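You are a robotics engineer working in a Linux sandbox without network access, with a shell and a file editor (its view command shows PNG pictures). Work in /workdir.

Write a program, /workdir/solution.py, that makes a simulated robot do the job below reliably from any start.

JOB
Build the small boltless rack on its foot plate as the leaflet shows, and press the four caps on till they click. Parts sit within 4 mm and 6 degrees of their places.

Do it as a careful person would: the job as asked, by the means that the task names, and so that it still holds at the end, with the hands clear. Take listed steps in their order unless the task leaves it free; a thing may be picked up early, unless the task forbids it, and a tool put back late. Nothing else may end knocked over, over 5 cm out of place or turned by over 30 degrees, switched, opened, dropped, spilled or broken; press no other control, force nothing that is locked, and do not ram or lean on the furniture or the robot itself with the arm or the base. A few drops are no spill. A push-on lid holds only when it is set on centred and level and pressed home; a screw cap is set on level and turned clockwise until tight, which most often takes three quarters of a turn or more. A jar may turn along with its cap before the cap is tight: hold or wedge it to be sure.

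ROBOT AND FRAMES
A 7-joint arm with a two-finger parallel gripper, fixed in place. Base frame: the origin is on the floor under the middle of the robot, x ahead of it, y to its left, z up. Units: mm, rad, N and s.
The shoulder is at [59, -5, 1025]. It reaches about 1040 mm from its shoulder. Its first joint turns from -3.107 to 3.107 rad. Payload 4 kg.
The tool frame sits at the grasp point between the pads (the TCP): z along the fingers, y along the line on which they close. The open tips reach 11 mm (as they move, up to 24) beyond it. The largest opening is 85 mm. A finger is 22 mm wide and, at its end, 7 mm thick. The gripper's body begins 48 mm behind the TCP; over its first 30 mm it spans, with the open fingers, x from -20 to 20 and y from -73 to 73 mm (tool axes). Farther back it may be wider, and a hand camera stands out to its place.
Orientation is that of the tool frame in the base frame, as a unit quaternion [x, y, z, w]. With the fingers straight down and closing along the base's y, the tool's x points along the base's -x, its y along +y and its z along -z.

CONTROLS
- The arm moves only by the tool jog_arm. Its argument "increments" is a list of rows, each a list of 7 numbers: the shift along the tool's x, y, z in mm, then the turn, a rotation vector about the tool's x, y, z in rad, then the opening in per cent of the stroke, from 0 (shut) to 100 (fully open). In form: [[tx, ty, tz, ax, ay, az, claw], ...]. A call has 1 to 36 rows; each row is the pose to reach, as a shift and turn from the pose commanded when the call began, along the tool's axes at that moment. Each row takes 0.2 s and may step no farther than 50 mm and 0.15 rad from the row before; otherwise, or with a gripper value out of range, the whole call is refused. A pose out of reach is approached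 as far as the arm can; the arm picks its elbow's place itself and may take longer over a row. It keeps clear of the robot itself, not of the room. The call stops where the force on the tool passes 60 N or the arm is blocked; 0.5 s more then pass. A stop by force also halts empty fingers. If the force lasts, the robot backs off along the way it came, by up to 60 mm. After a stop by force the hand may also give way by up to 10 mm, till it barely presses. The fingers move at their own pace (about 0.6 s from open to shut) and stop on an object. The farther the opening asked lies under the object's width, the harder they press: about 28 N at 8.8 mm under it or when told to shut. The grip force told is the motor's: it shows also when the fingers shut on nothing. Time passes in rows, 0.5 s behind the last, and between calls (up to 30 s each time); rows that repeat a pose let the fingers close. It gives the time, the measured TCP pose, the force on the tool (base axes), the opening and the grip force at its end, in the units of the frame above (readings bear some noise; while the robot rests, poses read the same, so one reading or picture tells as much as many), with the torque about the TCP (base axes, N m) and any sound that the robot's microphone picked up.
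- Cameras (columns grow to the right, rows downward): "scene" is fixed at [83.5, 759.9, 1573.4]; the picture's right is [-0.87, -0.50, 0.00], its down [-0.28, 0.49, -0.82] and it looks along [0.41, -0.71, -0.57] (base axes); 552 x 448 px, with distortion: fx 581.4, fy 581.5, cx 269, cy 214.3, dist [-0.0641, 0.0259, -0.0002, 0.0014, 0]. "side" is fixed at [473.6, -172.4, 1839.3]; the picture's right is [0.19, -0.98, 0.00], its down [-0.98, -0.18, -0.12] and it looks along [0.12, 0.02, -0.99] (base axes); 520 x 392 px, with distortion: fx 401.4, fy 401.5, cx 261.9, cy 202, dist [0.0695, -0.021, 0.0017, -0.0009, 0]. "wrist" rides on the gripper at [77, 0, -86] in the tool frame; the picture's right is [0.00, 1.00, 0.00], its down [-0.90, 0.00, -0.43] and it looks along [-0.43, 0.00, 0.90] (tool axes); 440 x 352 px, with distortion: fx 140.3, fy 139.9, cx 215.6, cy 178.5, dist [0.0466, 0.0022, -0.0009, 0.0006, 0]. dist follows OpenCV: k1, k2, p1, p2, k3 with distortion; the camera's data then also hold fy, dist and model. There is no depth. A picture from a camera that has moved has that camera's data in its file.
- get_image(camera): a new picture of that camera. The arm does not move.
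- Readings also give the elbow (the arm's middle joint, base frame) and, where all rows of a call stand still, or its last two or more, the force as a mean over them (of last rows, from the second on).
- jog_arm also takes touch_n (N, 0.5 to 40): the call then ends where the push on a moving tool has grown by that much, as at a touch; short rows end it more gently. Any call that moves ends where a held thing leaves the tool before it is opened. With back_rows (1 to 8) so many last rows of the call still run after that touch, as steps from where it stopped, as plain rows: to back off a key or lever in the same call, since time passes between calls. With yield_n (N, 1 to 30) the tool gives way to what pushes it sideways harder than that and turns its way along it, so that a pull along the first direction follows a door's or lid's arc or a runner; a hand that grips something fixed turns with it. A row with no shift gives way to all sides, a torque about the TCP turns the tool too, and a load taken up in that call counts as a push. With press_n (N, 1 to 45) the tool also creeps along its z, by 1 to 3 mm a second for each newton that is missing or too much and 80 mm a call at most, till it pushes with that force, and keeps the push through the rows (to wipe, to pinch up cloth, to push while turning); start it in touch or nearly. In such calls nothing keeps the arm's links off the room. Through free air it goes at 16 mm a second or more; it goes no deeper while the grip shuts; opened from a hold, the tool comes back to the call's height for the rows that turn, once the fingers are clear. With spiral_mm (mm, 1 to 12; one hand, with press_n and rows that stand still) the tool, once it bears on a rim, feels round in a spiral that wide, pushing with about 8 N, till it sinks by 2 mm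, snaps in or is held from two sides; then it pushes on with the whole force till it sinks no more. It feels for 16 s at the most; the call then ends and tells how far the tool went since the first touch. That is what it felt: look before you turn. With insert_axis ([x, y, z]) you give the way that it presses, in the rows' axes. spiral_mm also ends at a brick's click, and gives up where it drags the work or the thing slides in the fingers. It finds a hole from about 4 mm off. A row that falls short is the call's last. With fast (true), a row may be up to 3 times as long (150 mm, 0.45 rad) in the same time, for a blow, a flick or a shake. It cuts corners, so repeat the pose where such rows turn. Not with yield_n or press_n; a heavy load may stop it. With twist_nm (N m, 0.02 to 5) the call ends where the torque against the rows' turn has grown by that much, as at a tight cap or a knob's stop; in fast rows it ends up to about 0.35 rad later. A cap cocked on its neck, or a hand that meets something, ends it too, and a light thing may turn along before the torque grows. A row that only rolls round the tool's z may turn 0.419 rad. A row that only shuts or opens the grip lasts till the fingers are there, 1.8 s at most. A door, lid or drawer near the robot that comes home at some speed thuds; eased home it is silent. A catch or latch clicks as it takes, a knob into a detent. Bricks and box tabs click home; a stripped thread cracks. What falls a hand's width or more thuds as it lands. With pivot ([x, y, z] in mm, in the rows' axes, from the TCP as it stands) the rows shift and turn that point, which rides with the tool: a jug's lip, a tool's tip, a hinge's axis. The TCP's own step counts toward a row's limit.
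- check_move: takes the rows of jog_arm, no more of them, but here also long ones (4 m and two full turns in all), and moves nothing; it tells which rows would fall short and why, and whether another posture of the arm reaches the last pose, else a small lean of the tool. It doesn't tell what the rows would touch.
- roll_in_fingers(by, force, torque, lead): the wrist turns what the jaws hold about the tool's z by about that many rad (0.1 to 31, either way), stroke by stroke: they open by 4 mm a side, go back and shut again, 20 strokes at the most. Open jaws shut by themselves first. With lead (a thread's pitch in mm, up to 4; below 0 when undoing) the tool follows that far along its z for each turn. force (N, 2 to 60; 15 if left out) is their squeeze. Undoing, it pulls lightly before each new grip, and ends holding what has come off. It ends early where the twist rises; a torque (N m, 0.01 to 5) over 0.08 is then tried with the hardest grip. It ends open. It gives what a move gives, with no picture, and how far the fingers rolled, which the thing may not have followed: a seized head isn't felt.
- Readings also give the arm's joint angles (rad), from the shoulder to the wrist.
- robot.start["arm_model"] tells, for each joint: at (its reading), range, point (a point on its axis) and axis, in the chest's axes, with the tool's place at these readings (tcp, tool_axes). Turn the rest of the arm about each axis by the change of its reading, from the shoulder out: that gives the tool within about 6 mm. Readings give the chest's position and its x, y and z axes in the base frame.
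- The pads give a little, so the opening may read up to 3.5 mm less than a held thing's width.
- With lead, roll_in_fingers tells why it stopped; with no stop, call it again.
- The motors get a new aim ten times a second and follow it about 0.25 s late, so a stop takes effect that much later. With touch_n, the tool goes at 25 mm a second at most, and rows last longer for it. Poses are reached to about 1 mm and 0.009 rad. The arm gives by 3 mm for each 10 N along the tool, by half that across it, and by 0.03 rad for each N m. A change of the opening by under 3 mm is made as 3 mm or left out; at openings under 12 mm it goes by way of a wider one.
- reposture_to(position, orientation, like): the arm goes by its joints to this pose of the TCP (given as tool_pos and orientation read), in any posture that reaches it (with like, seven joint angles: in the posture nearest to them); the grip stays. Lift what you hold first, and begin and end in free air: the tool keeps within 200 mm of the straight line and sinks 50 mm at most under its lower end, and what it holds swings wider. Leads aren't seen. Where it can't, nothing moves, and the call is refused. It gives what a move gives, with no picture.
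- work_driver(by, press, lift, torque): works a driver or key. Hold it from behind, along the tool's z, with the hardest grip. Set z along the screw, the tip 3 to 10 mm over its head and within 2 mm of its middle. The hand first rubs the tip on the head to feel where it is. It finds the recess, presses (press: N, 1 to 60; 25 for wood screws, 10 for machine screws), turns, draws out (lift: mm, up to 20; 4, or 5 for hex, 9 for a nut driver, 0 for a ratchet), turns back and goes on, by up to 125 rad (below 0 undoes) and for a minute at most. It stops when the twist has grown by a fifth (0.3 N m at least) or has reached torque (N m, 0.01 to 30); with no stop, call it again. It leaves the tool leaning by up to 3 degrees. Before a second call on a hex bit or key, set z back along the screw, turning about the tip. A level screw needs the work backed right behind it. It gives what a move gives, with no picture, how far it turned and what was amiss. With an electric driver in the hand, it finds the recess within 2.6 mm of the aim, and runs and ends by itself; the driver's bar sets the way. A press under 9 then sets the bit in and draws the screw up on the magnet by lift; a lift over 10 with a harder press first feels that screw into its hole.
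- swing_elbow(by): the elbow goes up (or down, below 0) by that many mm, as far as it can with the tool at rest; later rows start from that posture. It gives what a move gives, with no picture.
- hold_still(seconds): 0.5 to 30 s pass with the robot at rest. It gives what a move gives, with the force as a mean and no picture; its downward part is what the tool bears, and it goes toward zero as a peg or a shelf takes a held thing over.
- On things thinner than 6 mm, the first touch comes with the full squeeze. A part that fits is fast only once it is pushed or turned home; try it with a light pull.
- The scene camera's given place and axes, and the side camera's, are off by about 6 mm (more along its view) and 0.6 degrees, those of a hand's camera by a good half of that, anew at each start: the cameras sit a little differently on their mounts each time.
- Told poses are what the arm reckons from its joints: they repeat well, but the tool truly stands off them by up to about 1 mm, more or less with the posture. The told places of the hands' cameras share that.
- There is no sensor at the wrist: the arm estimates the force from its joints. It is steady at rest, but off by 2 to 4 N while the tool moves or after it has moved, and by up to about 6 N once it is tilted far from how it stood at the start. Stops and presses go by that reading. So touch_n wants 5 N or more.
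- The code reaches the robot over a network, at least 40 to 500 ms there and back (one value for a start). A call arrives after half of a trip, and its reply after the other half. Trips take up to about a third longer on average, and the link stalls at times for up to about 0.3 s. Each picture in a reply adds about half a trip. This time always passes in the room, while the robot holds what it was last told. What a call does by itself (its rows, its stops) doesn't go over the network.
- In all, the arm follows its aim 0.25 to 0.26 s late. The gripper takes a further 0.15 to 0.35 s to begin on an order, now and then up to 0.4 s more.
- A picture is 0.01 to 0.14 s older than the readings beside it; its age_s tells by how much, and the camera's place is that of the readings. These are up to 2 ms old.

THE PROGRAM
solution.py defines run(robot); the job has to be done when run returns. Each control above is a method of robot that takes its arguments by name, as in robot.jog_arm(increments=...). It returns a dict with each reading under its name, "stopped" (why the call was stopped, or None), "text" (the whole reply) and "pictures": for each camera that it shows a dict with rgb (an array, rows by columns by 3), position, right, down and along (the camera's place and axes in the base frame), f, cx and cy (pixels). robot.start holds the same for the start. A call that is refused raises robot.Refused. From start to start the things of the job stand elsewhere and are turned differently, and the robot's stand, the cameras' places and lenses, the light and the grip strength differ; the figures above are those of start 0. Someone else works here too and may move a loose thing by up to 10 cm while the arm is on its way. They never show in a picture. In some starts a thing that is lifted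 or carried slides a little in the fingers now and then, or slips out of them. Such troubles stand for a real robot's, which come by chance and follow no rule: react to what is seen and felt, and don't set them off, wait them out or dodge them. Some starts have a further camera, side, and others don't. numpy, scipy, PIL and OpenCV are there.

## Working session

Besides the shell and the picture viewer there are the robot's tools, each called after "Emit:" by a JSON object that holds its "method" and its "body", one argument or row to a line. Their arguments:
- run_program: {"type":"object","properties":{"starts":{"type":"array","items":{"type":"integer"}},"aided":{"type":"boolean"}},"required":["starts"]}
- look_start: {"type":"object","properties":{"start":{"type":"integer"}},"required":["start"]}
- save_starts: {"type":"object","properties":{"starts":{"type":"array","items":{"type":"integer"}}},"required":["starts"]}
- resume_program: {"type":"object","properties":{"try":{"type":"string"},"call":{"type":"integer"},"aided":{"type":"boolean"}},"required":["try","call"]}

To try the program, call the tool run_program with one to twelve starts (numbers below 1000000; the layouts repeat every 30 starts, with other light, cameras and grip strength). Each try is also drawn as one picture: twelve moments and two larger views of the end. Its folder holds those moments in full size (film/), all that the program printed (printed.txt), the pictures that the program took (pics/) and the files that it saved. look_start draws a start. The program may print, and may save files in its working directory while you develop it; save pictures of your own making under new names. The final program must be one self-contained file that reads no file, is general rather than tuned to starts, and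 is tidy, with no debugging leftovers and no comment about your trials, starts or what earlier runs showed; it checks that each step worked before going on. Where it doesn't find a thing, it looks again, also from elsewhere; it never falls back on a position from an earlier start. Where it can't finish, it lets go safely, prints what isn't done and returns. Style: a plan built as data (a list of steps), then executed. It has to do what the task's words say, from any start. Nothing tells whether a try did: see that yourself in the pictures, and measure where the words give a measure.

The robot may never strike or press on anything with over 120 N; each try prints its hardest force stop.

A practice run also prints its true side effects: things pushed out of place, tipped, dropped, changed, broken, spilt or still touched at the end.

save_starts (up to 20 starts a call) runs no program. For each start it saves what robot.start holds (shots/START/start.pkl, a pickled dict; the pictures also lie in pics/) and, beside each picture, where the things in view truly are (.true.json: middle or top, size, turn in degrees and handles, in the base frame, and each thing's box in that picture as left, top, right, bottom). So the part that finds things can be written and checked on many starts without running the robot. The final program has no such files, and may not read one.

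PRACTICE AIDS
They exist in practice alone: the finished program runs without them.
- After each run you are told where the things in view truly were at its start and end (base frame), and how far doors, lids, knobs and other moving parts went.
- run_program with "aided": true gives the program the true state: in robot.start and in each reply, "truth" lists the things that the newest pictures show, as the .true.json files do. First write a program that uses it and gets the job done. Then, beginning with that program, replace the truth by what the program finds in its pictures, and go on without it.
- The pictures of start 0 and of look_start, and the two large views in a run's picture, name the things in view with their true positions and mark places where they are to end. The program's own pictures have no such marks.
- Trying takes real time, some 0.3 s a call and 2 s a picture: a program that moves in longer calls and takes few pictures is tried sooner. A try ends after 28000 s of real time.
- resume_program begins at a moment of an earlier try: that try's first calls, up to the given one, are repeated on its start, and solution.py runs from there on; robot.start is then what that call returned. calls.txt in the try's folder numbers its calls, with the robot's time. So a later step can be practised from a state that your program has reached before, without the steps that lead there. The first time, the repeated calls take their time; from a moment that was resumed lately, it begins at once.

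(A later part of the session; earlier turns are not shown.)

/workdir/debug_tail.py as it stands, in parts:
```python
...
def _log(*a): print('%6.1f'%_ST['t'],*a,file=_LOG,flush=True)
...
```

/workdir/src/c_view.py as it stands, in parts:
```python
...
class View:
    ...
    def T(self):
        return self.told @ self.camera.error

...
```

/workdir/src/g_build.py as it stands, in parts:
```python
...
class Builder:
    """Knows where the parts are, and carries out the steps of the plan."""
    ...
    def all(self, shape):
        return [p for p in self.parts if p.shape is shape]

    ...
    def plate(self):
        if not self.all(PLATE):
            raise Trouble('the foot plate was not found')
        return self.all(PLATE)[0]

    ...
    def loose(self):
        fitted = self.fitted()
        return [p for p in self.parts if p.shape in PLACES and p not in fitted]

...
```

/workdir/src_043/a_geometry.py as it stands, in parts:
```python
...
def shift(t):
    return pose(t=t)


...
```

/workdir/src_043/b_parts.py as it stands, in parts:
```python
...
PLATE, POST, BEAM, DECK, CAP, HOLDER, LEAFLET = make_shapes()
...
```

```bash
cd /workdir && cat src/g_build.py
```

```text
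# ---------------------------------------------------------------- the job

BEAM_DROP, DECK_DROP = 14.4, 8.0
# How far above its seat a part is lined up, and from what height on down it is in.
HOVER = {POST: 42.0, BEAM: 68.0, DECK: 54.0, CAP: 22.0}
ENTERED = {POST: 17.0, BEAM: 9.0, DECK: 5.5, CAP: 8.0}
SLIDE = {POST: 34, BEAM: 18, DECK: 18, CAP: 14}  # how far a part can slide down in the fingers and still be held
WEAKEST = {PLATE: 0.38, POST: 0.25, BEAM: 0.6, DECK: 0.21, CAP: 0.0}  # a part may have been slid if less shows
CORNERS, SIDES = list(itertools.product((-1, 1), repeat=2)), [(0, -1), (0, 1)]
PLACES = {POST: CORNERS, BEAM: SIDES, DECK: [(0, 0)], CAP: CORNERS}
HOME = (0, 500, 1060, 0, -0.2, 0)
# Where the hand stands to look the table over, in the planner's coordinates with the bearing in degrees.
SURVEY = [(bearing, 450, 1030, 0, 0, roll)
          for bearing, roll in ((52, -0.3), (30, 0.5), (8, -0.5), (-14, 0.5), (-36, -0.5), (-54, 0.3))] + \
         [(bearing, 660, 1010, 0, -0.4, roll)
          for bearing, roll in ((-44, -0.2), (-26, 0.4), (-8, -0.4), (10, 0.4), (28, -0.4), (46, 0.2))] + \
         [(bearing, 365, 1005, 0, 0, 2.3) for bearing in (32, 2, -28)]
OUTSKIRTS = [(bearing, 350, 995, 0, 0, -2.4) for bearing in (-42, -14, 14, 42)] + \
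            [(bearing, 800, 1070, 0, -0.6, 0) for bearing in (36, 20, 4, -12, -28, -44)]
SURVEY_SKEWS = [(0, 0, 0, 0, 0, 0), (7, -10, -15, 0, 0, 0.3), (-7, 20, -5, 0, -0.1, -0.3)]
SEARCH = [radius * np.array([math.cos(a), math.sin(a), 0])
          for radius, count in ((0, 2), (1.4, 6), (2.8, 10)) for a in np.arange(count) * 2 * np.pi / count]

Step = namedtuple('Step', 'title action site', defaults=[()])


def turns(shape):
    """The turns that leave a shape as it is."""
    count = 4 if shape is CAP else 2
    return np.array([pose(turn(Z, 2 * np.pi * k / count)) for k in range(count)])


def misplacement(part, T):
    """How far the farthest corner of a part is from where it would be at pose T."""
    corners = part.shape.corners
    return np.linalg.norm(each(T @ turns(part.shape), corners) - apply(part.T, corners), axis=2).max(1).min()


def separation(part, other):
    """The gap between two parts as seen from above."""
    first, second = (apply(p.T, p.shape.points)[:, :2] for p in (part, other))
    return KDTree(first).query(second)[0].min()


class Builder:
    """Knows where the parts are, and carries out the steps of the plan."""

    def __init__(self, robot):
        self.arm = Arm(robot)
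        self.parts, self.camera, self.surveys = [], None, 0
        self.planner = Planner(self.arm.shoulder, self.parts)
        self.held = self.in_hand = self.grasp = None
        self.site, self.pressed, self.queried, self.doubtful = np.eye(4), set(), set(), set()

    # ---- where things are and belong

    def all(self, shape):
        return [p for p in self.parts if p.shape is shape]

    @property
    def plate(self):
        if not self.all(PLATE):
            raise Trouble('the foot plate was not found')
        return self.all(PLATE)[0]

    def nominal(self, shape, place):
        """Where the leaflet puts a part; a place is a pair of signs along and across the plate."""
        beam = SOCKET_FLOOR + POCKET_TOP - BEAM_DROP
        height = {POST: SOCKET_FLOOR, BEAM: beam, DECK: beam + 24 - DECK_DROP,
                  CAP: SOCKET_FLOOR + POST_LENGTH - CAP_DEPTH}[shape]
        return self.plate.T @ shift((SOCKET_X * place[0], SOCKET_Y * place[1], height))

    def at(self, shape, place):
        """The part that sits at a place of the rack, if any."""
        T = self.nominal(shape, place)
        return next((p for p in self.all(shape) if p is not self.held and misplacement(p, T) < 6.5), None)

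    def filled(self):
        """The sites of the rack, each a shape and a place, at which a part sits."""
        places = [(shape, place) for shape in PLACES for place in PLACES[shape]] if self.all(PLATE) else []
        return [site for site in places if self.at(*site)]

    def vacancies(self, shape):
        """The poses of the rack's empty places for a shape."""
        places = PLACES.get(shape, []) if self.all(PLATE) else []
        return [self.nominal(shape, place) for place in places if not self.at(shape, place)]

    def fitted(self):
        return [self.at(*site) for site in self.filled()]

    def loose(self):
        fitted = self.fitted()
        return [p for p in self.parts if p.shape in PLACES and p not in fitted]

    def removable(self):
        """The fitted parts that bear no other. Caps overhang the deck, and one that has clicked locks the rack."""
        bearing = [part for site in self.filled() for part in self.bearers(*site)]
        free = [part for part in self.fitted() if part not in bearing]
        return [] if self.pressed else [part for part in free if part.shape is CAP] or free

    def relocate(self, part, T):
        """Notes a new pose of a part; the plate takes along what is fitted on it."""
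        for other in self.fitted() if part.shape is PLATE else ():
            other.T = T @ inv(part.T) @ other.T
        part.T = T

    def bearers(self, shape, place):
        """The parts that take a part at this place."""
        if shape is POST:
            return [self.plate]
        wanted = {CAP: [(POST, place)], BEAM: [(POST, (i, place[1])) for i in (-1, 1)],
                  DECK: [(BEAM, side) for side in SIDES] + [(POST, corner) for corner in CORNERS]}
        parts = [self.at(*bearer) for bearer in wanted[shape]]
        if None in parts:
            raise Trouble(f'what should bear the {shape.name} is not in place')
        return parts

    def seat(self, shape, place, bearers):
        """Where a part goes, given how its bearers stand."""
        T = self.nominal(shape, place)
        if shape is CAP:
            top = apply(bearers[0].T, POST_LENGTH * Z)
            return pose(turn(Z, math.atan2(bearers[0].T[1, 0], bearers[0].T[0, 0])), np.r_[top[:2], T[2, 3]])
        if shape is BEAM:
            ends = [min(apply(post.T, [(s * 13, 0, POCKET_TOP) for s in (-1, 1)]),
                        key=lambda p: np.linalg.norm(p - T[:3, 3])) for post in bearers]
            along = unit((ends[1] - ends[0]) * (1, 1, 0))
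            return pose(aligning(T[:3, 0], along) @ T[:3, :3], np.r_[np.mean(ends, 0)[:2], T[2, 3]])
        if shape is DECK:
            beams, posts = [inv(T) @ p.T for p in bearers[:2]], [inv(T) @ p.T for p in bearers[2:]]
            yaw = np.mean([math.atan(B[1, 0] / B[0, 0]) for B in beams])
            return T @ pose(turn(Z, yaw), (np.mean([P[0, 3] for P in posts]), np.mean([B[1, 3] for B in beams]), 0))
        return T

    # ---- looking

    def look(self):
        return View(self.camera, *self.arm.picture())

    def look_round(self, part):
        """Pictures of a part from two sides."""
        height = 150 if part.shape in (BEAM, DECK) else 70
        views = []
        for T in sorted(self.planner.viewpoints(part.centre, height, self.arm.opening),
                        key=lambda T: gap(T, self.arm.tool)):
            self.travel(T)
            views.append(self.look())
        return views

    def others(self, part):
        return [p for p in self.parts if p is not part]

    def tour(self, stations):
        """Pictures from those of the stations that are free, each time from slightly other places."""
        stations = np.add(stations, SURVEY_SKEWS[self.surveys % len(SURVEY_SKEWS)])
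        stations = self.planner.poses(np.c_[np.radians(stations[:, 0]), stations[:, 1:]])
        roomy = self.planner.clearance(stations, 85, self.planner.room()) > 15
        shots = []
        for T in stations[roomy & np.isfinite(self.planner.strain(stations))]:
            if self.route(T):
                self.travel(T)
                shots.append(self.arm.picture())
        if self.camera is None:
            self.calibrate(shots)
        return [View(self.camera, *shot) for shot in shots]

    def calibrate(self, shots):
        """Finds the table, and how the camera sits on its mount."""
        self.camera = Camera([picture for picture, _, _ in shots])
        views = [View(self.camera, *shot) for shot in shots]
        self.camera.table = table_top(views)
        large = []
        for shape in (PLATE, LEAFLET, DECK):
            large += filter(None, [find_flat(shape, views, large)])
        fit({p: RESTING for p in large if p.shape is not LEAFLET}, views, large, (3, 3, 2, 1.5, 1, 1, 0.7), True)

    def survey(self):
        """Looks the whole table over: checks the known parts and finds the others."""
        self.go_home()
        self.arm.grip(85)
        first, views = not self.parts, self.tour(SURVEY)
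        self.review(views)
        self.doubtful.clear()
        self.search(views, 0.52)
        if missing(self.parts):
            views += self.tour(OUTSKIRTS)
            self.search(views, 0.42)
        if first:
            lying = [p for p in self.parts if p.shape is not LEAFLET]
            fit({p: RESTING for p in lying}, views, self.parts, (1.5, 1, 0.7), True)
        self.surveys += 1

    def review(self, views):
        """Forgets the parts that are no longer where they were, and those that gave trouble, to find them anew."""
        fitted = self.fitted()
        for part in list(self.parts):
            trial = Part(part.shape, part.T)
            fit({trial: RESTING}, views, self.others(part), (2, 1.5, 1, 0.7))
            seen = agreement(trial, views, self.others(part))
            gone = seen.judged > 30 and (seen.outline < (0.3 if part in fitted else 0.45) or seen.colour < 0.3)
            if gone or part in self.doubtful:
                self.parts.remove(part)
            elif seen.judged > 30 and part not in fitted:
                self.relocate(part, trial.T)

    def search(self, views, least):
        """Finds missing parts in the views, and looks closely at those that have fallen or been moved."""
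        known = list(self.parts)
        near = np.linalg.norm(FLOOR_PLAN - self.arm.shoulder[:2], axis=2) < 980
        region = ndimage.binary_dilation(self.camera.table, iterations=3) & near
        find_missing(self.parts, views, region, least, self.vacancies)
        for plate in self.all(PLATE):  # its corners keep their names, however often it is found anew
            plate.T = self.site = min(plate.T @ turns(PLATE), key=lambda T: gap(T, self.site)[1])
        if (DECK, (0, 0)) in self.filled():  # it hides posts and beams, and could not lie there without them
            mistaken = [p for p in self.loose() if p.shape in (POST, BEAM)]
            hidden = [Part(shape, T) for shape in (POST, BEAM) for T in self.vacancies(shape)]
            self.parts[:] = [p for p in self.parts if p not in mistaken] + hidden
        for part in [p for p in self.loose() if p not in known]:
            if self.surveys or not stands_on_table(part):
                both, others = self.look_round(part) + views, self.others(part)
                part.T = best_fit(part.shape, lookalikes(part), FREE, both, others)[0].T
                settle(part, both, others)
                orient(part, both, others)
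                if quality(part, both, others) < 0.4 or not plausible(part, others):
                    self.parts.remove(part)

    def watch(self, view):
        """Raises trouble if the table shows where a near part should be; once for each, since a survey settles it."""
        for part in self.others(self.held):
            if part not in self.queried and np.linalg.norm(part.centre - view.eye) < 400:
                seen = agreement(part, [view], self.parts)
                if seen.judged > 20 and seen.bare > 0.5 and seen.outline < 0.4:
                    self.queried.add(part)
                    raise Trouble(f'the {part.shape.name} is not where it was')

    def check_ends(self, part, seen):
        """Raises trouble if a part seems to have been slid along its edges; once for each shape."""
        if seen.weakest < WEAKEST[part.shape] and part.shape not in self.queried:
            self.queried.add(part.shape)
            self.doubtful.add(part)
            raise Trouble(f'the {part.shape.name} is not where it was')

    def confirm(self, part, view):
        """Corrects a resting part's pose from a near view; less must show of one that a survey has borne out."""
        trial = Part(part.shape, part.T)
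        fit({trial: RESTING}, [view], self.others(part), (4, 3, 2, 1.5, 1, 0.7))
        seen = agreement(trial, [view], self.others(part))
        self.check_ends(part, seen)
        if seen.outline - seen.bare / 2 < (0.2 if part in self.queried else 0.35):
            self.queried.add(part)
            raise Trouble(f'the {part.shape.name} is not where it was')
        part.T = trial.T

    def see_held(self, view):
        """Finds how the part sits in the fingers, where it may have slid and turned; tells whether it could."""
        part, others = self.held, self.others(self.held)
        before, closing = view.tool @ self.in_hand, view.tool[:3, 1]
        pivot, across = apply(before, self.grasp.contact), unit(np.cross(closing, Z))
        frame = pose(np.c_[across, closing, np.cross(across, closing)])
        swing = 0.003 if part.shape is CAP else 0.04  # a cap is too small to show its tilt

        def trial(drop, angle, move, twist, reaches):
            guess = Part(part.shape, shift(-drop * Z) @ about(pivot, turn(closing, angle)) @ before)
            fit({guess: stiffness(frame, move, twist, pivot - guess.centre)}, [view], others, reaches)
            seen = agreement(guess, [view], others)
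            score = (seen.outline * seen.judged + 6) / (seen.judged + 20) - seen.bare - gap(guess.T, before)[1] / 2
            return score, seen.outline, guess.T

        score, _, part.T = trial(0, 0, (0.5, 0.3, 0.1), (0.005, 0.008, 0.005), (2, 1.5, 1, 0.7))
        angles = (0,) if part.shape is CAP else 0.06 * np.arange(-3, 4)
        slides = itertools.product(range(0, SLIDE[part.shape], 4), angles)
        better, outline, slid = max((trial(drop, angle, (0.7, 0.3, 3), (0.003, swing, 0.003), (3, 2, 1.5, 1, 0.7))
                                     for drop, angle in slides), key=lambda result: result[0])
        if better > score + 0.1 and outline > 0.5:
            part.T = slid
        self.in_hand = inv(view.tool) @ part.T
        seen = agreement(part, [view], others)
        return seen.colour * seen.judged > 10 and seen.outline > seen.bare

    def see_rack(self, views, parts):
        """Corrects the poses of the plate and of the given parts on it from near views."""
        plate, trial = self.plate, Part(PLATE, self.plate.T)
        tie = stiffness(np.eye(4), (2, 2, 0.5), (0.002, 0.002, 0.01))
        fit({trial: tie}, views, self.others(plate), (2, 1.5, 1, 0.7))
        self.relocate(plate, trial.T)
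        tie = stiffness(np.eye(4), (0.8, 0.8, 0.1), (0.002, 0.002, 0.03))
        fit({p: tie for p in parts if p is not plate}, views, self.parts, (1.5, 1, 0.7))
< truncated lines 288-337 >
...posture."""
        if self.arm.tool[2, 3] < 1000:
            high = self.planner.poses((self.planner.polar(self.arm.tool[:3, 3])[0], *HOME[1:]))[0]
            if self.route(high) is None:
                self.rise_clear(1000 - self.arm.tool[2, 3])
            self.travel(high)
        here = self.planner.coordinates(self.arm.tool)
        if abs(self.arm.joints[2]) > 1 or self.arm.joints[1] < 0 or abs(self.arm.joints[6]) > 1.8:
            home = self.planner.poses((np.clip(here[0], -0.8, 0.8), *HOME[1:]))
            if not self.arm.reposture(home[0], self.planner.posture(home)[0][0]):
                here[5] += 2 * np.pi * np.sign(self.arm.joints[6]) * (here[5] * self.arm.joints[6] < -2)
                self.arm.follow(self.planner.poses(np.linspace(here, (here[0], *HOME[1:]), 34)[1:]))
                self.arm.reposture(home[0], self.planner.posture(home)[0][0])

    def gripping(self):
        """Whether the fingers stand as far apart as the part of the last grasp is wide."""
        width = self.grasp.width
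        return max(1.2, width - 3.5) < self.arm.opening < width + 2.5

    def take(self, move):
        """Looks at the part from above its grip, grips it and lifts it. Fails where it lies otherwise than planned."""
        part, arm, planned = move.part, self.arm, move.part.T
        self.planner.tried.append(part.T @ move.roll @ move.G)
        arm.grip(move.opening)
        self.travel(raised(part.T @ move.roll @ move.G, move.rise))
        view = self.look()
        self.watch(view)
        self.confirm(part, view)
        tool = part.T @ move.roll @ move.G
        if misplacement(part, planned) > 2 and not self.planner.approachable(
                part, part.T, tool, move.width, ((move.opening - move.width) / 2,)):
            return False
        arm.reach(raised(tool, move.rise))
        if arm.feel(tool, 10, 5):
            self.planner.tried += [tool, tool]  # a blocked grip is shunned more than one that was merely tried
            arm.move(raised(tool, move.rise))
            raise Trouble(f'the hand met something on its way down to the {part.shape.name}')
        arm.grip(0)
        self.grasp = move
        if not self.gripping():
            arm.grip(move.opening)
            arm.move(raised(tool, move.rise))
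            raise Trouble(f'the fingers did not close on the {part.shape.name}')
        in_hand = inv(arm.tool) @ part.T
        contact = apply(in_hand, move.contact)
        squared = about(contact, aligning(in_hand[:3, :3] @ move.G[:3, 1], Y))
        self.held, self.in_hand = part, shift(-contact[1] * Y) @ squared @ in_hand
        arm.move(raised(arm.tool, 30), 8)
        return True

    def let_go(self):
        """Opens the fingers and withdraws the hand upward."""
        part, arm = self.held, self.arm
        part.T, self.held = arm.tool @ self.in_hand, None
        arm.grip(max(13, self.grasp.width + 7))
        self.rise_clear(self.planner.rise(part.shape, part.T, arm.tool))

    def over(self, T):
        """The tool pose that keeps the held part clear above a pose on the table, even if it has slid down."""
        return raised(T @ inv(self.in_hand), SLIDE[self.held.shape] + 11)

    def set_down(self, T):
        """Puts the held part down at a pose on the table."""
        part = self.held
        self.travel(self.over(T))
        view = self.look()
        made_out = self.see_held(view)
        self.watch(view)
        if made_out:
            self.arm.reach(raised(T @ inv(self.in_hand), 20))
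        self.arm.feel(raised(T @ inv(self.in_hand), -4), 6, 1.5)
        self.let_go()
        part.T = T

    def insert(self, goal, place):
        """Lines the held part up over its seat by sight, and lowers it in by feel."""
        arm, shape = self.arm, self.held.shape
        bearers = self.bearers(shape, place)
        variant = inv(self.seat(shape, place, bearers)) @ goal

        def target(height, offset=(0, 0, 0)):
            return raised(self.seat(shape, place, bearers) @ shift(offset) @ variant @ inv(self.in_hand), height)

        def line_up(height):
            for _ in range(3):
                view = self.look()
                if not self.see_held(view):
                    raise Trouble(f'the {shape.name} cannot be made out in the fingers')
                self.see_rack([view], bearers)
                distance, angle = gap(arm.tool, target(height))
                if distance < 2.5 and angle < 0.02:
                    return
                arm.reach(target(height))

        def entered(offset):
            arm.feel(target(-4, offset))
            height = arm.tool[2, 3] - target(0)[2, 3]
            if height <= 3 or (shape is CAP and arm.clicked):
                return True
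            if height >= ENTERED[shape]:
                return False
            arm.feel(target(-4, offset), 12)
            self.see_held(self.look())
            return gap(arm.tool, target(0))[1] < (0.035 if shape in (BEAM, DECK) else 0.15)

        height = HOVER[shape]
        self.travel(target(height))
        self.planner.tried.append(target(0))
        arm.clicked = False
        for count, offset in enumerate(SEARCH):
            if count in (0, 1, 4, 8, 13):
                line_up(height)
            arm.reach(target(height, offset))
            if entered(offset):
                return self.let_go()
            height = max(arm.tool[2, 3] - target(0)[2, 3], ENTERED[shape]) + 8
            arm.move(raised(arm.tool, 8), 6)
        raise Trouble(f'the {shape.name} would not go in')

    def recover(self):
        """Gets the hand empty and free after trouble."""
        part = self.held
        if part and not self.gripping():
            self.parts.remove(part)
            self.held = None
        self.rise_clear(60 if self.arm.tool[2, 3] < 1000 else 0)
        if self.held:
            part.T = self.arm.tool @ self.in_hand
            for T in itertools.islice(self.planner.refuges(part, self.in_hand, self.grasp.width, self.camera.table), 8):
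                if self.route(self.over(T)):
                    self.set_down(T)
                    break
            else:
                self.arm.feel(raised(self.arm.tool, TABLE - self.arm.tool[2, 3]), 6)
                self.let_go()
            self.doubtful.add(part)

    def set_aside(self, part):
        """Moves a part to a free spot on the table; tells whether it could."""
        for _ in range(2):
            move = self.planner.way_aside(part, self.camera.table)
            if move and self.take(move):
                self.set_down(move.goal)
                return True
        return False

    def extricate(self, part):
        """Sets aside the parts that hem one in, the nearest first, till that one can be set aside too."""
        fixtures = [p for p in self.parts if p.shape not in PLACES]
        if Planner(self.arm.shoulder, fixtures).way_aside(part, self.camera.table):
            for _ in range(8):
                if self.set_aside(part):
                    return
                neighbours = self.removable() + [p for p in self.loose() if p is not part and separation(p, part) < 50]
                if not any(map(self.set_aside, sorted(neighbours, key=lambda p: separation(p, part)))):
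                    return

    # ---- the steps

    def clear_site(self):
        """Sets aside the loose parts that the rack would hem in before their turn comes."""
        shapes = list(PLACES)
        for part in [p for p in self.loose() if separation(p, self.plate) < 130]:
            stages = shapes[:shapes.index(part.shape) + 1]
            nearer = shift(5 * unit((part.centre - self.plate.centre) * (1, 1, 0)))
            rack = [Part(shape, nearer @ self.nominal(shape, place)) for shape in stages for place in PLACES[shape]]
            fitted = self.fitted()
            rest = [p for p in self.parts if p not in fitted and p.shape not in stages[:-1]]
            if not Planner(self.arm.shoulder, rack + rest).way_aside(part, self.camera.table):
                self.extricate(part)

    def right_deck(self):
        """Turns the deck over by one end, should it have fallen on its ribs."""
        arm, deck = self.arm, next((p for p in self.all(DECK) if p.T[2, 2] < -0.5), None)
        if deck is None:
            return
        self.doubtful.add(deck)
        move = self.planner.way_over(deck, self.camera.table)
        if move is None:
            raise Trouble('the deck lies upside down where it cannot be turned')
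        back = shift(-move.rise * Z)
        arm.grip(move.opening)
        self.travel(deck.T @ move.roll @ move.G @ back)
        self.confirm(deck, self.look())
        pick, place = deck.T @ move.roll @ move.G, move.goal @ move.G
        arm.reach(pick @ back)
        if arm.feel(pick, 10, 5):
            arm.move(pick @ back)
            raise Trouble('the hand met something on its way to the end of the deck')
        arm.grip(0)
        self.held, self.in_hand, self.grasp = deck, inv(move.G), move
        arm.move(raised(pick, hang(pick, move.G) + 15), 8)
        self.travel(raised(place, hang(place, move.G) + 15))
        arm.move(raised(place, hang(place, move.G)), 5)
        self.held, deck.T = None, move.goal
        arm.grip(move.opening)
        arm.move(place, 6)
        arm.move(place @ back, 6)
        self.survey()

    def clear_way(self, shape, place):
        """Sets aside the loose parts that lie where a part would pass on its way down to a place."""
        way = Boxes([(raised(self.nominal(shape, place), h), shape.solid) for h in spaced(0, HOVER[shape], 12)])
        for part in self.loose():
            if way.distance(apply(part.T, part.shape.points)).min() < 2:
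                self.extricate(part)

    def next_move(self, shape, place):
        """The best move to bring a loose part to a place or nearer to it; else the part is freed for a new start."""
        seat = self.seat(shape, place, self.bearers(shape, place))
        tips = 0.08 * np.arange(-5, 6) if shape is BEAM else (0,)  # a tipped beam can be set farther out
        goals = [(seat @ S @ about(5 * Z, turn(X, tip)), 2 * (tip != 0) + 12 * abs(tip))
                 for S in turns(shape) for tip in tips]
        loose = [p for p in self.loose() if p.shape is shape]
        if not loose:
            raise Trouble(f'no loose {shape.name} was found')
        move = self.planner.choose(loose, goals, HOVER[shape], self.camera.table)
        if move is None:
            for part in loose:
                self.doubtful.add(part)
                self.extricate(part)
            raise Trouble(f'no {shape.name} could be reached')
        return move

    def put(self, shape, place):
        """Brings a loose part to its place on the rack, by way of the table if it must be gripped anew."""
        self.planner.visited.clear()
        for _ in range(7):
            if self.at(shape, place):
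                return
            if abs(self.arm.joints[2]) > 1.3:
                self.go_home()
            self.clear_way(shape, place)
            move = self.next_move(shape, place)
            if not self.take(move):
                continue
            if not move.final:
                self.set_down(move.goal)
                self.planner.visited.append(move.goal)
                continue
            self.insert(move.goal, place)
            if shape is CAP:
                (self.pressed.add if self.arm.clicked else self.pressed.discard)(place)
            self.inspect(move.part, place)
            return self.planner.tried.clear()
        raise Trouble(f'the {shape.name} could not be brought to its place')

    def press(self, shape, place):
        """Presses a cap home with the tips of the shut fingers, till it is heard to click."""
        self.put(shape, place)
        if place in self.pressed:
            return
        arm, cap = self.arm, self.at(shape, place)
        self.inspect(cap, place)
        tool = self.planner.pressing_pose(cap)
        if tool is None:
            raise Trouble('the cap cannot be reached')
        arm.grip(0)
        self.travel(raised(tool, 12))
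        arm.clicked = False
        for force in (34, 40, 45):
            arm.reach(raised(tool, 12))
            if not arm.feel(raised(tool, -10), 8):
                raise Trouble('the cap is not where it was')
            arm.bear_down(force)
            arm.move(raised(tool, 12), 6)
            if arm.clicked:
                self.pressed.add(place)
                return self.rise_clear(30)
        raise Trouble('the cap did not click')

    def done(self, step):
        """Whether a step's result stands, by the latest pictures and the clicks that were heard."""
        if not step.site:
            return True
        return step.site in self.filled() and (step.action == 'put' or step.site[1] in self.pressed)

    def make_plan(self):
        """The steps in the leaflet's order; places far from the robot come first."""
        def sites(shape):
            radius = {place: self.planner.polar(self.nominal(shape, place)[:3, 3])[1] for place in PLACES[shape]}
            return enumerate(((shape, place) for place in sorted(radius, key=radius.get, reverse=True)), 1)

        plan = [Step('clear round the plate', 'clear_site')]
        plan += [Step(f'stand post {n}', 'put', site) for n, site in sites(POST)]
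        plan += [Step(f'hook in beam {n}', 'put', site) for n, site in sites(BEAM)]
        plan += [Step('have the deck right way up', 'right_deck')]
        plan += [Step('lay the deck on', 'put', site) for _, site in sites(DECK)]
        plan += [Step(f'set cap {n} on', 'put', site) for n, site in sites(CAP)]
        plan += [Step(f'press cap {n} home', 'press', site) for n, site in sites(CAP)]
        return plan


def run(robot):
    """Works through the plan. After trouble, and at the end, the table is surveyed and what is missing is done."""
    builder, plan, setbacks = Builder(robot), [], Counter()
    while max(setbacks.values(), default=0) < 10:
        title = 'look the table over'
        try:
            builder.recover()
            builder.survey()
            plan = plan or builder.make_plan()
            if all(map(builder.done, plan)):
                print('The rack is built and its four caps have clicked home.')
                return
            # The caps may be pressed in any order, so one that gives trouble waits for the others.
            for step in sorted(plan, key=lambda step: setbacks[step.title] if step.action == 'press' else 0):
                title = step.title
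                getattr(builder, step.action)(*step.site)
            setbacks['last look'] += 1
        except (Trouble, ValueError) as trouble:  # a fit without a solution raises ValueError
            print(f'{title}: {trouble}')
            setbacks[title] += 1
    with contextlib.suppress(Trouble, ValueError):
        builder.recover()
    print('Not done:', ', '.join(step.title for step in plan if not builder.done(step)) or 'the whole rack')
```

```bash
cd /workdir && cp -r src src_044 && sed -n 286,340p src/g_build.py && cat > slider.py <<'EOF'


# fault injection: believed poses are shifted once after the first survey
_sv0=Builder.survey
def _sv1(b):
    _sv0(b)
    if b.surveys==1:
        k=int(abs(b.plate.T[0,3]*7))%2
        b.plate.T=b.plate.T@shift((30,0,0) if k else (0,26,0))
        _log('INJECT plate',k)
    if b.surveys==2:
        for p in b.all(DECK)+b.all(BEAM)[:1]:
            if p in b.loose():
                p.T=p.T@shift((24,0,0)); _log('INJECT',p.shape.name)
Builder.survey=_sv1
EOF
./build.sh slider.py; cat sv.sh; cat chk.py
```

```text
        tie = stiffness(np.eye(4), (0.8, 0.8, 0.1), (0.002, 0.002, 0.03))
        fit({p: tie for p in parts if p is not plate}, views, self.parts, (1.5, 1, 0.7))
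        seen = agreement(plate, views, self.parts)
        if plate in parts:
            self.check_ends(plate, seen)
        if seen.judged > 80 and seen.outline < 0.25:
            raise Trouble('the foot plate is not where it was')

    def inspect(self, part, place):
        """Checks from two sides that a part which was let go sits at its place."""
        shape, bearers = part.shape, self.bearers(part.shape, place)
        part.T = self.seat(shape, place, bearers)
        views = self.look_round(part)
        self.see_rack(views, [part] + bearers)
        tilts = [(0, 0, 0)] + [sign * 0.06 * axis for sign in (-1, 1) for axis in (X, Y)]
        guesses = [part.T] + [raised(part.T @ pose(turn(tilt)), 6) for tilt in tilts]
        free, score = best_fit(shape, guesses, stiffness(np.eye(4), 3, 0.03), views, self.others(part))
        if score > quality(part, views, self.others(part)) + 0.1 and misplacement(free, part.T) > 5.5:
            part.T = free.T
        if score < 0.35 or self.at(shape, place) is not part:
            raise Trouble(f'the {shape.name} does not sit at its place')

    # ---- moving

    def route(self, T):
        load = apply(self.in_hand, self.held.shape.points) if self.held else None
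        return self.planner.route(self.arm.tool, T, self.arm.opening, self.planner.room(self.held), load)

    def travel(self, T):
        """Takes the hand, and what it holds, along a free path to a pose."""
        corners = self.route(T)
        if corners is None:
            raise Trouble('there is no free path')
        path = []
        for p, q in zip(corners, corners[1:]):
            size = max(np.linalg.norm((q - p)[:3] * (max(p[1], q[1]), 1, 1)) / 42,
                       (abs(q[0] - p[0]) + np.linalg.norm(q[3:5] - p[3:5]) + abs(q[5] - p[5])) / 0.13)
            shares = np.linspace(0, 1, math.ceil(1.7 * size) + 3)[1:]
            path += [p + (q - p) * s for s in shares - 0.7 * np.sin(2 * np.pi * shares) / (2 * np.pi)]
        self.arm.follow(self.planner.poses(path))
        if self.held and not self.gripping():
            raise Trouble(f'the {self.held.shape.name} fell out of the fingers')

    def rise_clear(self, height):
        """Raises the hand by up to a height, as far as the arm reaches."""
        column = np.array([raised(self.arm.tool, h) for h in spaced(0, height, 10)])
        reachable = np.cumprod(self.planner.posture(column)[1] < 730).sum()
        if reachable > 1:
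            self.arm.move(column[reachable - 1], 10)

    def go_home(self):
        """Raises the empty hand and brings the arm into its usual posture."""
        if self.arm.tool[2, 3] < 1000:
            high = self.planner.poses((self.planner.polar(self.arm.tool[:3, 3])[0], *HOME[1:]))[0]
            if self.route(high) is None:
built
#!/bin/bash
# sv.sh run start from to : short story
awk -v a=${3:-0} -v b=${4:-99999} '$1>=a && $1<=b' /workdir/runs/$1_start$2/log.txt | grep -E "SURVEY|TROUBLE|DROP|orient|TAKE|Error" | sed -e 's/SURVEY cpu.*leaf[^ ]* post[^ ]*/SV/' -e 's/contact \[[^]]*\] //' -e 's/roll 0.00 //' -e 's/open [0-9.]* //' -e 's/\. /,/g' -e 's/  */ /g' | cut -c1-${5:-290}
# chk.py RUN : troubles, largest forces and cpu of the logged tries of a run
import sys,glob,re
for d in sorted(glob.glob(f'runs/{sys.argv[1]}_start*')):
    try: L=open(d+'/log.txt').read()
    except OSError: continue
    F=[sum(float(x)**2 for x in m.split(','))**.5 for m in re.findall(r' F \[([^\]]*)\]',L)]
    print(d[5:],'maxF %.0f'%max(F),'takes',L.count(' TAKE'),'stopovers',L.count('stopover'),'touch',L.count('feel True'),'mis',max(re.findall(r'mis ([\d.]+)',L),key=float),[t[:40] for t in re.findall(r'TROUBLE (.*)',L)])
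```

Emit:
{"method": "run_program", "body": {
  "starts": [246,250,251,252]
}}

```text
start 246: the program ran to its end; ended at 1261 s after 414 calls; force stops 0; side effects: none; picture: runs/045_start246/film.png
truly, at the start (base frame, mm): rack foot plate middle [683.0, -100.0, 761.0], turned -90.0 degrees; rack post middle [674.0, 76.0, 820.0], turned -27.0 degrees; rack post middle [567.0, -93.0, 820.0], turned 71.0 degrees; rack post middle [700.0, 300.0, 820.0], turned -96.0 degrees; rack post middle [660.0, 158.0, 820.0], turned 153.0 degrees; rack beam middle [616.0, -442.0, 752.0], turned -89.0 degrees; rack beam middle [580.0, -429.0, 752.0], turned 87.0 degrees; rack deck middle [770.0, -425.0, 758.0], turned -131.0 degrees; post cap middle [575.0, 203.0, 748.0], turned -175.0 degrees; post cap middle [584.0, 145.0, 748.0], turned 18.0 degrees; post cap middle [525.0, -15.0, 748.0], turned -142.0 degrees; post cap middle [821.0, -180.0, 748.0], turned 136.0 degrees
truly, at the end (base frame, mm): rack foot plate middle [683.0, -100.0, 761.0], turned -90.0 degrees; rack post middle [623.0, 19.0, 832.0], turned -90.0 degrees; rack post middle [743.0, -220.0, 832.0], turned -90.0 degrees; rack post middle [743.0, 20.0, 832.0], turned -90.0 degrees; rack post middle [623.0, -220.0, 832.0], turned 90.0 degrees; rack beam middle [744.0, -100.0, 863.0], turned -90.0 degrees; rack beam middle [624.0, -100.0, 863.0], turned -90.0 degrees; rack deck middle [684.0, -100.0, 885.0], turned -90.0 degrees; post cap middle [743.0, 19.0, 908.0], turned 89.0 degrees; post cap middle [623.0, -219.0, 909.0], turned 0.0 degrees; post cap middle [623.0, 19.0, 909.0], turned -89.0 degrees; post cap middle [743.0, -220.0, 909.0], turned 179.0 degrees
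stand post 1: the foot plate is not where it was
hook in beam 2: the beam is not where it was
The rack is built and its four caps have clicked home.

start 250: the program ran to its end; ended at 1637 s after 496 calls; force stops 0; side effects: none; picture: runs/045_start250/film.png
truly, at the start (base frame, mm): rack foot plate middle [646.0, -146.0, 761.0], turned -92.0 degrees; rack post middle [808.0, 118.0, 820.0], turned -100.0 degrees; rack post middle [545.0, 311.0, 820.0], turned 77.0 degrees; rack post middle [561.0, 85.0, 820.0], turned 97.0 degrees; rack post middle [778.0, -73.0, 820.0], turned -86.0 degrees; rack beam middle [580.0, -497.0, 752.0], turned -87.0 degrees; rack beam middle [498.0, -346.0, 752.0], turned 90.0 degrees; rack deck middle [726.0, -567.0, 758.0], turned 70.0 degrees; post cap middle [505.0, -16.0, 748.0], turned -125.0 degrees; post cap middle [512.0, -70.0, 748.0], turned -160.0 degrees; post cap middle [500.0, 161.0, 748.0], turned -166.0 degrees; post cap middle [606.0, 65.0, 748.0], turned 91.0 degrees
truly, at the end (base frame, mm): rack foot plate middle [646.0, -146.0, 761.0], turned -92.0 degrees; rack post middle [591.0, -24.0, 832.0], turned 88.0 degrees; rack post middle [711.0, -29.0, 832.0], turned 88.0 degrees; rack post middle [702.0, -268.0, 832.0], turned 88.0 degrees; rack post middle [582.0, -264.0, 832.0], turned -92.0 degrees; rack beam middle [587.0, -144.0, 863.0], turned -92.0 degrees; rack beam middle [706.0, -149.0, 863.0], turned 88.0 degrees; rack deck middle [647.0, -146.0, 885.0], turned 88.0 degrees; post cap middle [582.0, -263.0, 908.0], turned 177.0 degrees; post cap middle [590.0, -25.0, 909.0], turned -93.0 degrees; post cap middle [702.0, -268.0, 908.0], turned -92.0 degrees;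 post cap middle [711.0, -30.0, 909.0], turned 88.0 degrees
stand post 1: the foot plate is not where it was
hook in beam 2: the beam is not where it was
hook in beam 2: the beam does not sit at its place
The rack is built and its four caps have clicked home.

start 251: the program ran to its end; ended at 1340 s after 452 calls; force stops 0; side effects: none; picture: runs/045_start251/film.png
truly, at the start (base frame, mm): rack foot plate middle [700.0, -184.0, 761.0], turned 83.0 degrees; rack post middle [793.0, 106.0, 836.0], turned -77.0 degrees; rack post middle [520.0, -37.0, 820.0], turned 99.0 degrees; rack post middle [626.0, -5.0, 756.0], turned -123.0 degrees; rack post middle [571.0, 156.0, 820.0], turned 142.0 degrees; rack beam middle [474.0, -559.0, 752.0], turned -86.0 degrees; rack beam middle [513.0, -510.0, 752.0], turned -92.0 degrees; rack deck middle [669.0, -522.0, 758.0], turned 20.0 degrees; post cap middle [486.0, -133.0, 748.0], turned 113.0 degrees; post cap middle [553.0, 33.0, 748.0], turned -173.0 degrees; post cap middle [857.0, 126.0, 748.0], turned 132.0 degrees; post cap middle [544.0, -157.0, 748.0], turned 24.0 degrees; post holder middle [740.0, 113.0, 760.0], turned -108.0 degrees
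truly, at the end (base frame, mm): rack foot plate middle [700.0, -184.0, 761.0], turned 83.0 degrees; rack post middle [775.0, -73.0, 832.0], turned -97.0 degrees; rack post middle [745.0, -311.0, 832.0], turned -97.0 degrees; rack post middle [655.0, -58.0, 832.0], turned -97.0 degrees; rack post middle [626.0, -296.0, 832.0], turned 83.0 degrees; rack beam middle [759.0, -192.0, 863.0], turned -97.0 degrees; rack beam middle [641.0, -177.0, 863.0], turned -97.0 degrees; rack deck middle [700.0, -184.0, 885.0], turned 83.0 degrees; post cap middle [626.0, -295.0, 908.0], turned 83.0 degrees; post cap middle [745.0, -311.0, 908.0], turned -97.0 degrees; post cap middle [656.0, -59.0, 909.0], turned 173.0 degrees; post cap middle [775.0, -74.0, 908.0], turned 83.0 degrees
stand post 1: the foot plate is not where it was
hook in beam 1: the beam is not where it was
set cap 4 on: the fingers did not close on the cap
The rack is built and its four caps have clicked home.

start 252: the program ran to its end; ended at 1164 s after 411 calls; force stops 0; side effects: none; picture: runs/045_start252/film.png
truly, at the start (base frame, mm): rack foot plate middle [488.0, -216.0, 761.0], turned -109.0 degrees; rack post middle [353.0, 38.0, 820.0], turned 128.0 degrees; rack post middle [679.0, -251.0, 820.0], turned 55.0 degrees; rack post middle [489.0, -4.0, 820.0], turned -108.0 degrees; rack post middle [701.0, 13.0, 756.0], turned -177.0 degrees; rack beam middle [475.0, -507.0, 752.0], turned -85.0 degrees; rack beam middle [402.0, -543.0, 752.0], turned -79.0 degrees; rack deck middle [635.0, -585.0, 758.0], turned -27.0 degrees; post cap middle [745.0, 145.0, 748.0], turned -51.0 degrees; post cap middle [420.0, 47.0, 748.0], turned -128.0 degrees; post cap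 middle [645.0, -46.0, 748.0], turned 92.0 degrees; post cap middle [611.0, 188.0, 748.0], turned -95.0 degrees
truly, at the end (base frame, mm): rack foot plate middle [488.0, -216.0, 761.0], turned -109.0 degrees; rack post middle [392.0, -309.0, 832.0], turned 71.0 degrees; rack post middle [583.0, -122.0, 832.0], turned 71.0 degrees; rack post middle [506.0, -349.0, 832.0], turned 71.0 degrees; rack post middle [470.0, -83.0, 832.0], turned 71.0 degrees; rack beam middle [544.0, -235.0, 863.0], turned -109.0 degrees; rack beam middle [432.0, -196.0, 863.0], turned -109.0 degrees; rack deck middle [488.0, -215.0, 885.0], turned -109.0 degrees; post cap middle [393.0, -309.0, 908.0], turned -109.0 degrees; post cap middle [470.0, -83.0, 908.0], turned 161.0 degrees; post cap middle [506.0, -348.0, 909.0], turned 70.0 degrees; post cap middle [583.0, -122.0, 908.0], turned -109.0 degrees; post holder middle [558.0, 56.0, 760.0], turned -87.0 degrees
stand post 1: the foot plate is not where it was
hook in beam 1: the beam is not where it was
The rack is built and its four caps have clicked home.
```

```bash
cd /workdir && python chk.py 045; for s in 250 251; do grep -nE "INJECT|TROUBLE" runs/045_start$s/log.txt; done; grep -n -B32 -A6 "does not sit" runs/045_start250/log.txt | cut -c1-230
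```

```text
045_start246 maxF 35 takes 14 stopovers 1 touch 11 mis 1.0 ['the foot plate is not where it was', 'the beam is not where it was']
045_start250 maxF 35 takes 15 stopovers 1 touch 11 mis 1.4 ['the foot plate is not where it was', 'the beam is not where it was', 'the beam does not sit at its place']
045_start251 maxF 35 takes 14 stopovers 0 touch 8 mis 2.2 ['the foot plate is not where it was', 'the beam is not where it was', 'the fingers did not close on the cap']
045_start252 maxF 35 takes 14 stopovers 1 touch 13 mis 1.8 ['the foot plate is not where it was', 'the beam is not where it was']
64: 212.2 INJECT plate 0
80: 272.2 TROUBLE the foot plate is not where it was
130: 421.5 INJECT deck
131: 421.5 INJECT beam
270: 744.5 TROUBLE the beam is not where it was
343: 959.6 TROUBLE the beam does not sit at its place
50: 162.2 INJECT plate 1
64: 195.0 TROUBLE the foot plate is not where it was
114: 334.4 INJECT deck
115: 334.4 INJECT beam
230: 568.5 TROUBLE the beam is not where it was
440: 994.0 TROUBLE the fingers did not close on the cap
311- 875.2    .247 jog 11  [441.9, -513.1, 902.4] F [1.7, 2.4, 0.8] w 85.2 q3 0.4 mean force: [1.82, 2.32, 0.88]
312- 875.2   PIC 85
313- 879.8    .249 jog 14  [588.8, -358.8, 900.9] F [2.4, 0.1, 0.6] w 85.2 q3 0.3 mean force: [2.47, 0.19, 0.41]
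314- 879.8   PIC 86
315- 879.8 SURVEY cpu 9 cam [ 2.02 -0.   10.02] [-0.32  0.4  -0.12] leaf[1001,-93,837] post[722,129,760] beam[705,-149,863] post[581,-265,831] post[590,-25,831] cap[511,-71,748] cap[499,160,748] cap[605,63,748] cap[504,-18,748] po
316- 879.8 PUT beam (0, 1)
317- 879.8  TAKE [ 580. -498.  752.] contact [ 0.  0. 12.] close 1 lean 23/23 roll 0.00 open 34.0 final
318- 894.6    .251 jog 3  [588.8, -358.8, 900.9] F [2.3, 0.0, 0.4] w 34.0 q3 0.3 mean force: [2.29, -0.02, 0.42]
319- 902.8    .252 jog 36  [581.1, -477.6, 823.0] F [-1.1, 0.1, 0.6] w 34.0 q3 0.0 mean force: [-0.99, 0.12, 0.32]
320- 906.0    .253 jog 11  [578.9, -489.6, 815.7] F [0.8, 0.2, -1.5] w 34.0 q3 0.0 mean force: [0.91, 0.14, -1.64]
321- 906.0   PIC 87
322- 906.0   confirm beam [-0.9, -1.0, 0.0] [0.0, 0.0, 0.0] [  1.     1.   120.94   0.     1.  ] -
323- 908.5    .255 jog 4  [578.9, -491.2, 815.5] F [-0.7, -1.5, -2.2] w 34.0 q3 0.0 mean force: [-0.44, -1.0, -2.14]
324- 911.5    .256 jog 10 {'touch_n': 10} [578.1, -491.0, 770.6] F [-0.1, 0.0, 0.3] w 34.0 q3 0.0 
325- 911.5   feel False left [-0.2, -0.3, 0.1] [0.0, 0.3, 0.1]
326- 913.5    .257 jog 3  [578.1, -490.9, 770.9] F [0.5, -1.5, -0.3] w 12.1 q3 0.0 mean force: [-0.04, -0.08, 0.49]
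327- 915.8    .258 jog 7  [577.7, -491.2, 800.0] F [1.9, -1.4, -1.9] w 12.1 q3 0.0 mean force: [1.96, -1.21, -1.84]
328- 924.4    .259 jog 36  [493.7, -369.8, 976.8] F [2.6, -0.6, -3.2] w 12.1 q3 0.1 mean force: [2.46, -0.82, -2.89]
329- 932.5    .260 jog 36  [582.9, -163.5, 950.9] F [0.6, 1.2, -2.9] w 12.1 q3 0.4 mean force: [0.56, 1.24, -2.81]
330- 935.3    .261 jog 9  [585.5, -153.0, 950.1] F [2.1, 1.1, -1.8] w 12.1 q3 0.4 mean force: [1.94, 1.18, -1.71]
331- 935.3   PIC 88
332- 935.3   held beam pre - fit [0.0, 0.1, -0.0] [0.3, -0.0, 0.0] [ 0.82  0.95 87.42  0.    0.51] post -
333- 935.3   rack foot [0.1, 0.5] q0.77/67 ; post [0.3, 0.4] q0.00/0 ; post [-0.1, 0.4] q0.00/0
334- 943.3    .263 jog 29 {'touch_n': 7} [585.9, -152.0, 877.9] F [2.2, 0.6, -3.4] w 12.1 q3 0.4 
335- 943.3   feel False left [0.4, 0.2, -0.2] [0.3, -0.3, 0.1]
336- 945.3    .264 jog 3  [585.9, -152.2, 878.7] F [0.8, 0.1, -1.9] w 19.2 q3 0.4 mean force: [1.21, 0.45, -2.41]
337- 947.9    .265 jog 8  [585.4, -152.4, 923.3] F [0.7, -0.6, -3.6] w 19.2 q3 0.4 mean force: [0.69, -0.5, -3.38]
338- 955.1    .266 jog 31  [506.5, -236.9, 1012.4] F [2.6, 1.0, -2.0] w 19.2 q3 0.3 mean force: [2.56, 1.03, -1.99]
339- 955.1   PIC 89
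340- 959.6    .268 jog 14  [563.9, -24.7, 1013.2] F [1.3, -0.5, -0.1] w 19.2 q3 0.1 mean force: [1.28, -0.36, -0.21]
341- 959.6   PIC 90
342- 959.6   rack foot [-0.3, -0.2] q0.70/227 ; beam [-0.4, -0.0] q0.16/293 ; post [-0.1, -0.4] q0.52/138 ; post [-0.1, 0.1] q0.76/147
343: 959.6 TROUBLE the beam does not sit at its place
344- 959.6 RECOVER None 19.2
345- 962.3    .270 jog 4  [563.9, -24.7, 1013.1] F [1.4, -0.4, -0.2] w 19.2 q3 0.1 mean force: [1.39, -0.46, -0.2]
346- 964.8    .271 jog 3  [563.9, -24.7, 1013.1] F [1.3, -0.4, -0.2] w 85.2 q3 0.1 mean force: [1.38, -0.45, -0.19]
347- 970.8    .272 jog 25  [337.4, 354.8, 1032.1] F [1.6, -1.4, -1.9] w 85.2 q3 -0.1 mean force: [1.46, -1.43, -1.91]
348- 970.8   PIC 91
349- 976.7    .274 jog 21  [450.0, 225.8, 1029.6] F [1.1, -0.2, -0.7] w 85.2 q3 -0.2 mean force: [1.24, -0.17, -0.71]
```

```bash
cd /workdir && grep -n -B14 -A6 "did not close" runs/045_start251/log.txt | cut -c1-260; ./sv.sh 045 251 700 1400 200
```

```text
426- 969.3   rack foot [-0.1, 0.7] q0.84/90 ; cap [0.7, 1.3] q0.61/115 ; post [0.5, 0.5] q0.59/93
427- 969.3   INSPECT cap mis 1.0 -
428- 969.3 PUT cap (1, 1)
429- 969.3  TAKE [858. 126. 749.] contact [0.  0.  8.5] close 0 lean 34/34 roll 0.00 open 49.0 final
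430- 971.8    .316 jog 3  [633.2, -173.8, 977.7] F [-0.9, 1.5, 0.0] w 49.2 q3 -0.0 mean force: [-1.07, 1.48, -0.02]
431- 979.9    .317 jog 36  [797.6, 127.2, 921.1] F [-0.2, 0.0, -1.0] w 49.2 q3 -0.3 mean force: [-0.4, 0.09, -0.9]
432- 984.9    .318 jog 21  [849.2, 135.6, 813.9] F [-1.2, 1.6, -0.9] w 49.2 q3 -0.1 mean force: [-0.81, 1.18, -0.79]
433- 984.9   PIC 102
434- 984.9   confirm cap [0.3, -0.8, -0.0] [-0.0, -0.0, -0.2] [ 0.99  0.95 54.64  0.06  0.99] -
435- 988.1    .320 jog 10 {'touch_n': 10} [850.0, 135.4, 768.2] F [0.1, 0.7, -0.7] w 49.2 q3 -0.1 
436- 988.1   feel False left [0.3, 0.0, -0.3] [0.1, -0.0, 0.3]
437- 990.1    .321 jog 3  [849.9, 135.5, 768.6] F [-1.4, 0.8, -1.6] w 0.0 q3 -0.1 mean force: [-1.07, 0.79, -1.36]
438- 992.1    .322 jog 3  [849.9, 135.5, 768.7] F [-1.4, 0.7, -1.6] w 48.8 q3 -0.1 mean force: [-1.36, 0.8, -1.63]
439- 994.0    .323 jog 6  [848.8, 135.7, 813.8] F [-0.9, 1.1, -2.5] w 48.8 q3 -0.1 mean force: [-1.17, 1.13, -2.39]
440: 994.0 TROUBLE the fingers did not close on the cap
441- 994.0 RECOVER None 48.8
442- 996.0    .324 jog 6  [849.0, 135.8, 843.7] F [-1.1, 1.6, -1.6] w 48.8 q3 -0.1 mean force: [-1.57, 1.73, -1.3]
443-1004.0    .325 jog 36  [564.2, 87.6, 1051.0] F [-0.6, 1.6, -0.5] w 48.8 q3 -0.1 mean force: [-0.61, 1.58, -0.46]
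444-1006.2    .326 jog 7  [552.8, 84.3, 1060.4] F [0.2, 1.2, -0.8] w 48.8 q3 -0.1 mean force: [0.11, 1.19, -0.72]
445-1008.0    .327 jog 3  [552.8, 84.3, 1060.4] F [0.2, 1.2, -0.8] w 85.1 q3 -0.1 mean force: [0.16, 1.19, -0.73]
446-1013.2    .328 jog 22  [336.5, 354.6, 1030.2] F [0.3, 2.4, -1.4] w 85.1 q3 -0.3 mean force: [0.17, 2.37, -1.07]
 701.7 SV beam[474,-559,752] post[656,-58,832] post[626,-297,832] post[745,-311,832] cap[545,-157,748] cap[554,32,749] cap[858,126,749] cap[487,-133,749] foot[701,-184,761] post[775,-72,832] deck[670,
 701.7 TAKE [ 474,-559, 752.] close 1 lean 11/14 final
 754.9 TAKE [ 513,-510, 752.] close 1 lean 0/0 final
 801.4 TAKE [ 670,-522, 758.] close 0 lean 23/22 final
 844.5 TAKE [554, 32,749.] close 0 lean 23/23 final
 891.4 TAKE [ 545,-157, 748.] close 0 lean 11/11 final
 931.2 TAKE [ 487,-133, 749.] close 1 lean 0/0 final
 969.3 TAKE [858,126,749.] close 0 lean 34/34 final
 994.0 TROUBLE the fingers did not close on the cap
1090.9 orient cap [887, 77,749.] up 1.0 0.0/-10.4
1114.4 orient cap [886, 77,748.] up 1.0 0.0/-20.9
1114.4 SV beam[760,-191,864] post[657,-58,832] post[627,-296,832] post[746,-311,832] cap[776,-73,908] cap[746,-310,908] cap[627,-296,908] foot[701,-184,761] post[775,-72,832] deck[702,-185,886] beam[6
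1114.4 TAKE [886, 77,748.] close 1 lean 34/34 final
1339.6 SV beam[760,-191,864] post[656,-58,832] post[627,-296,832] post[746,-311,832] cap[776,-73,908] cap[746,-311,908] cap[627,-296,908] foot[701,-184,761] post[775,-72,832] deck[702,-185,886] beam[6
```

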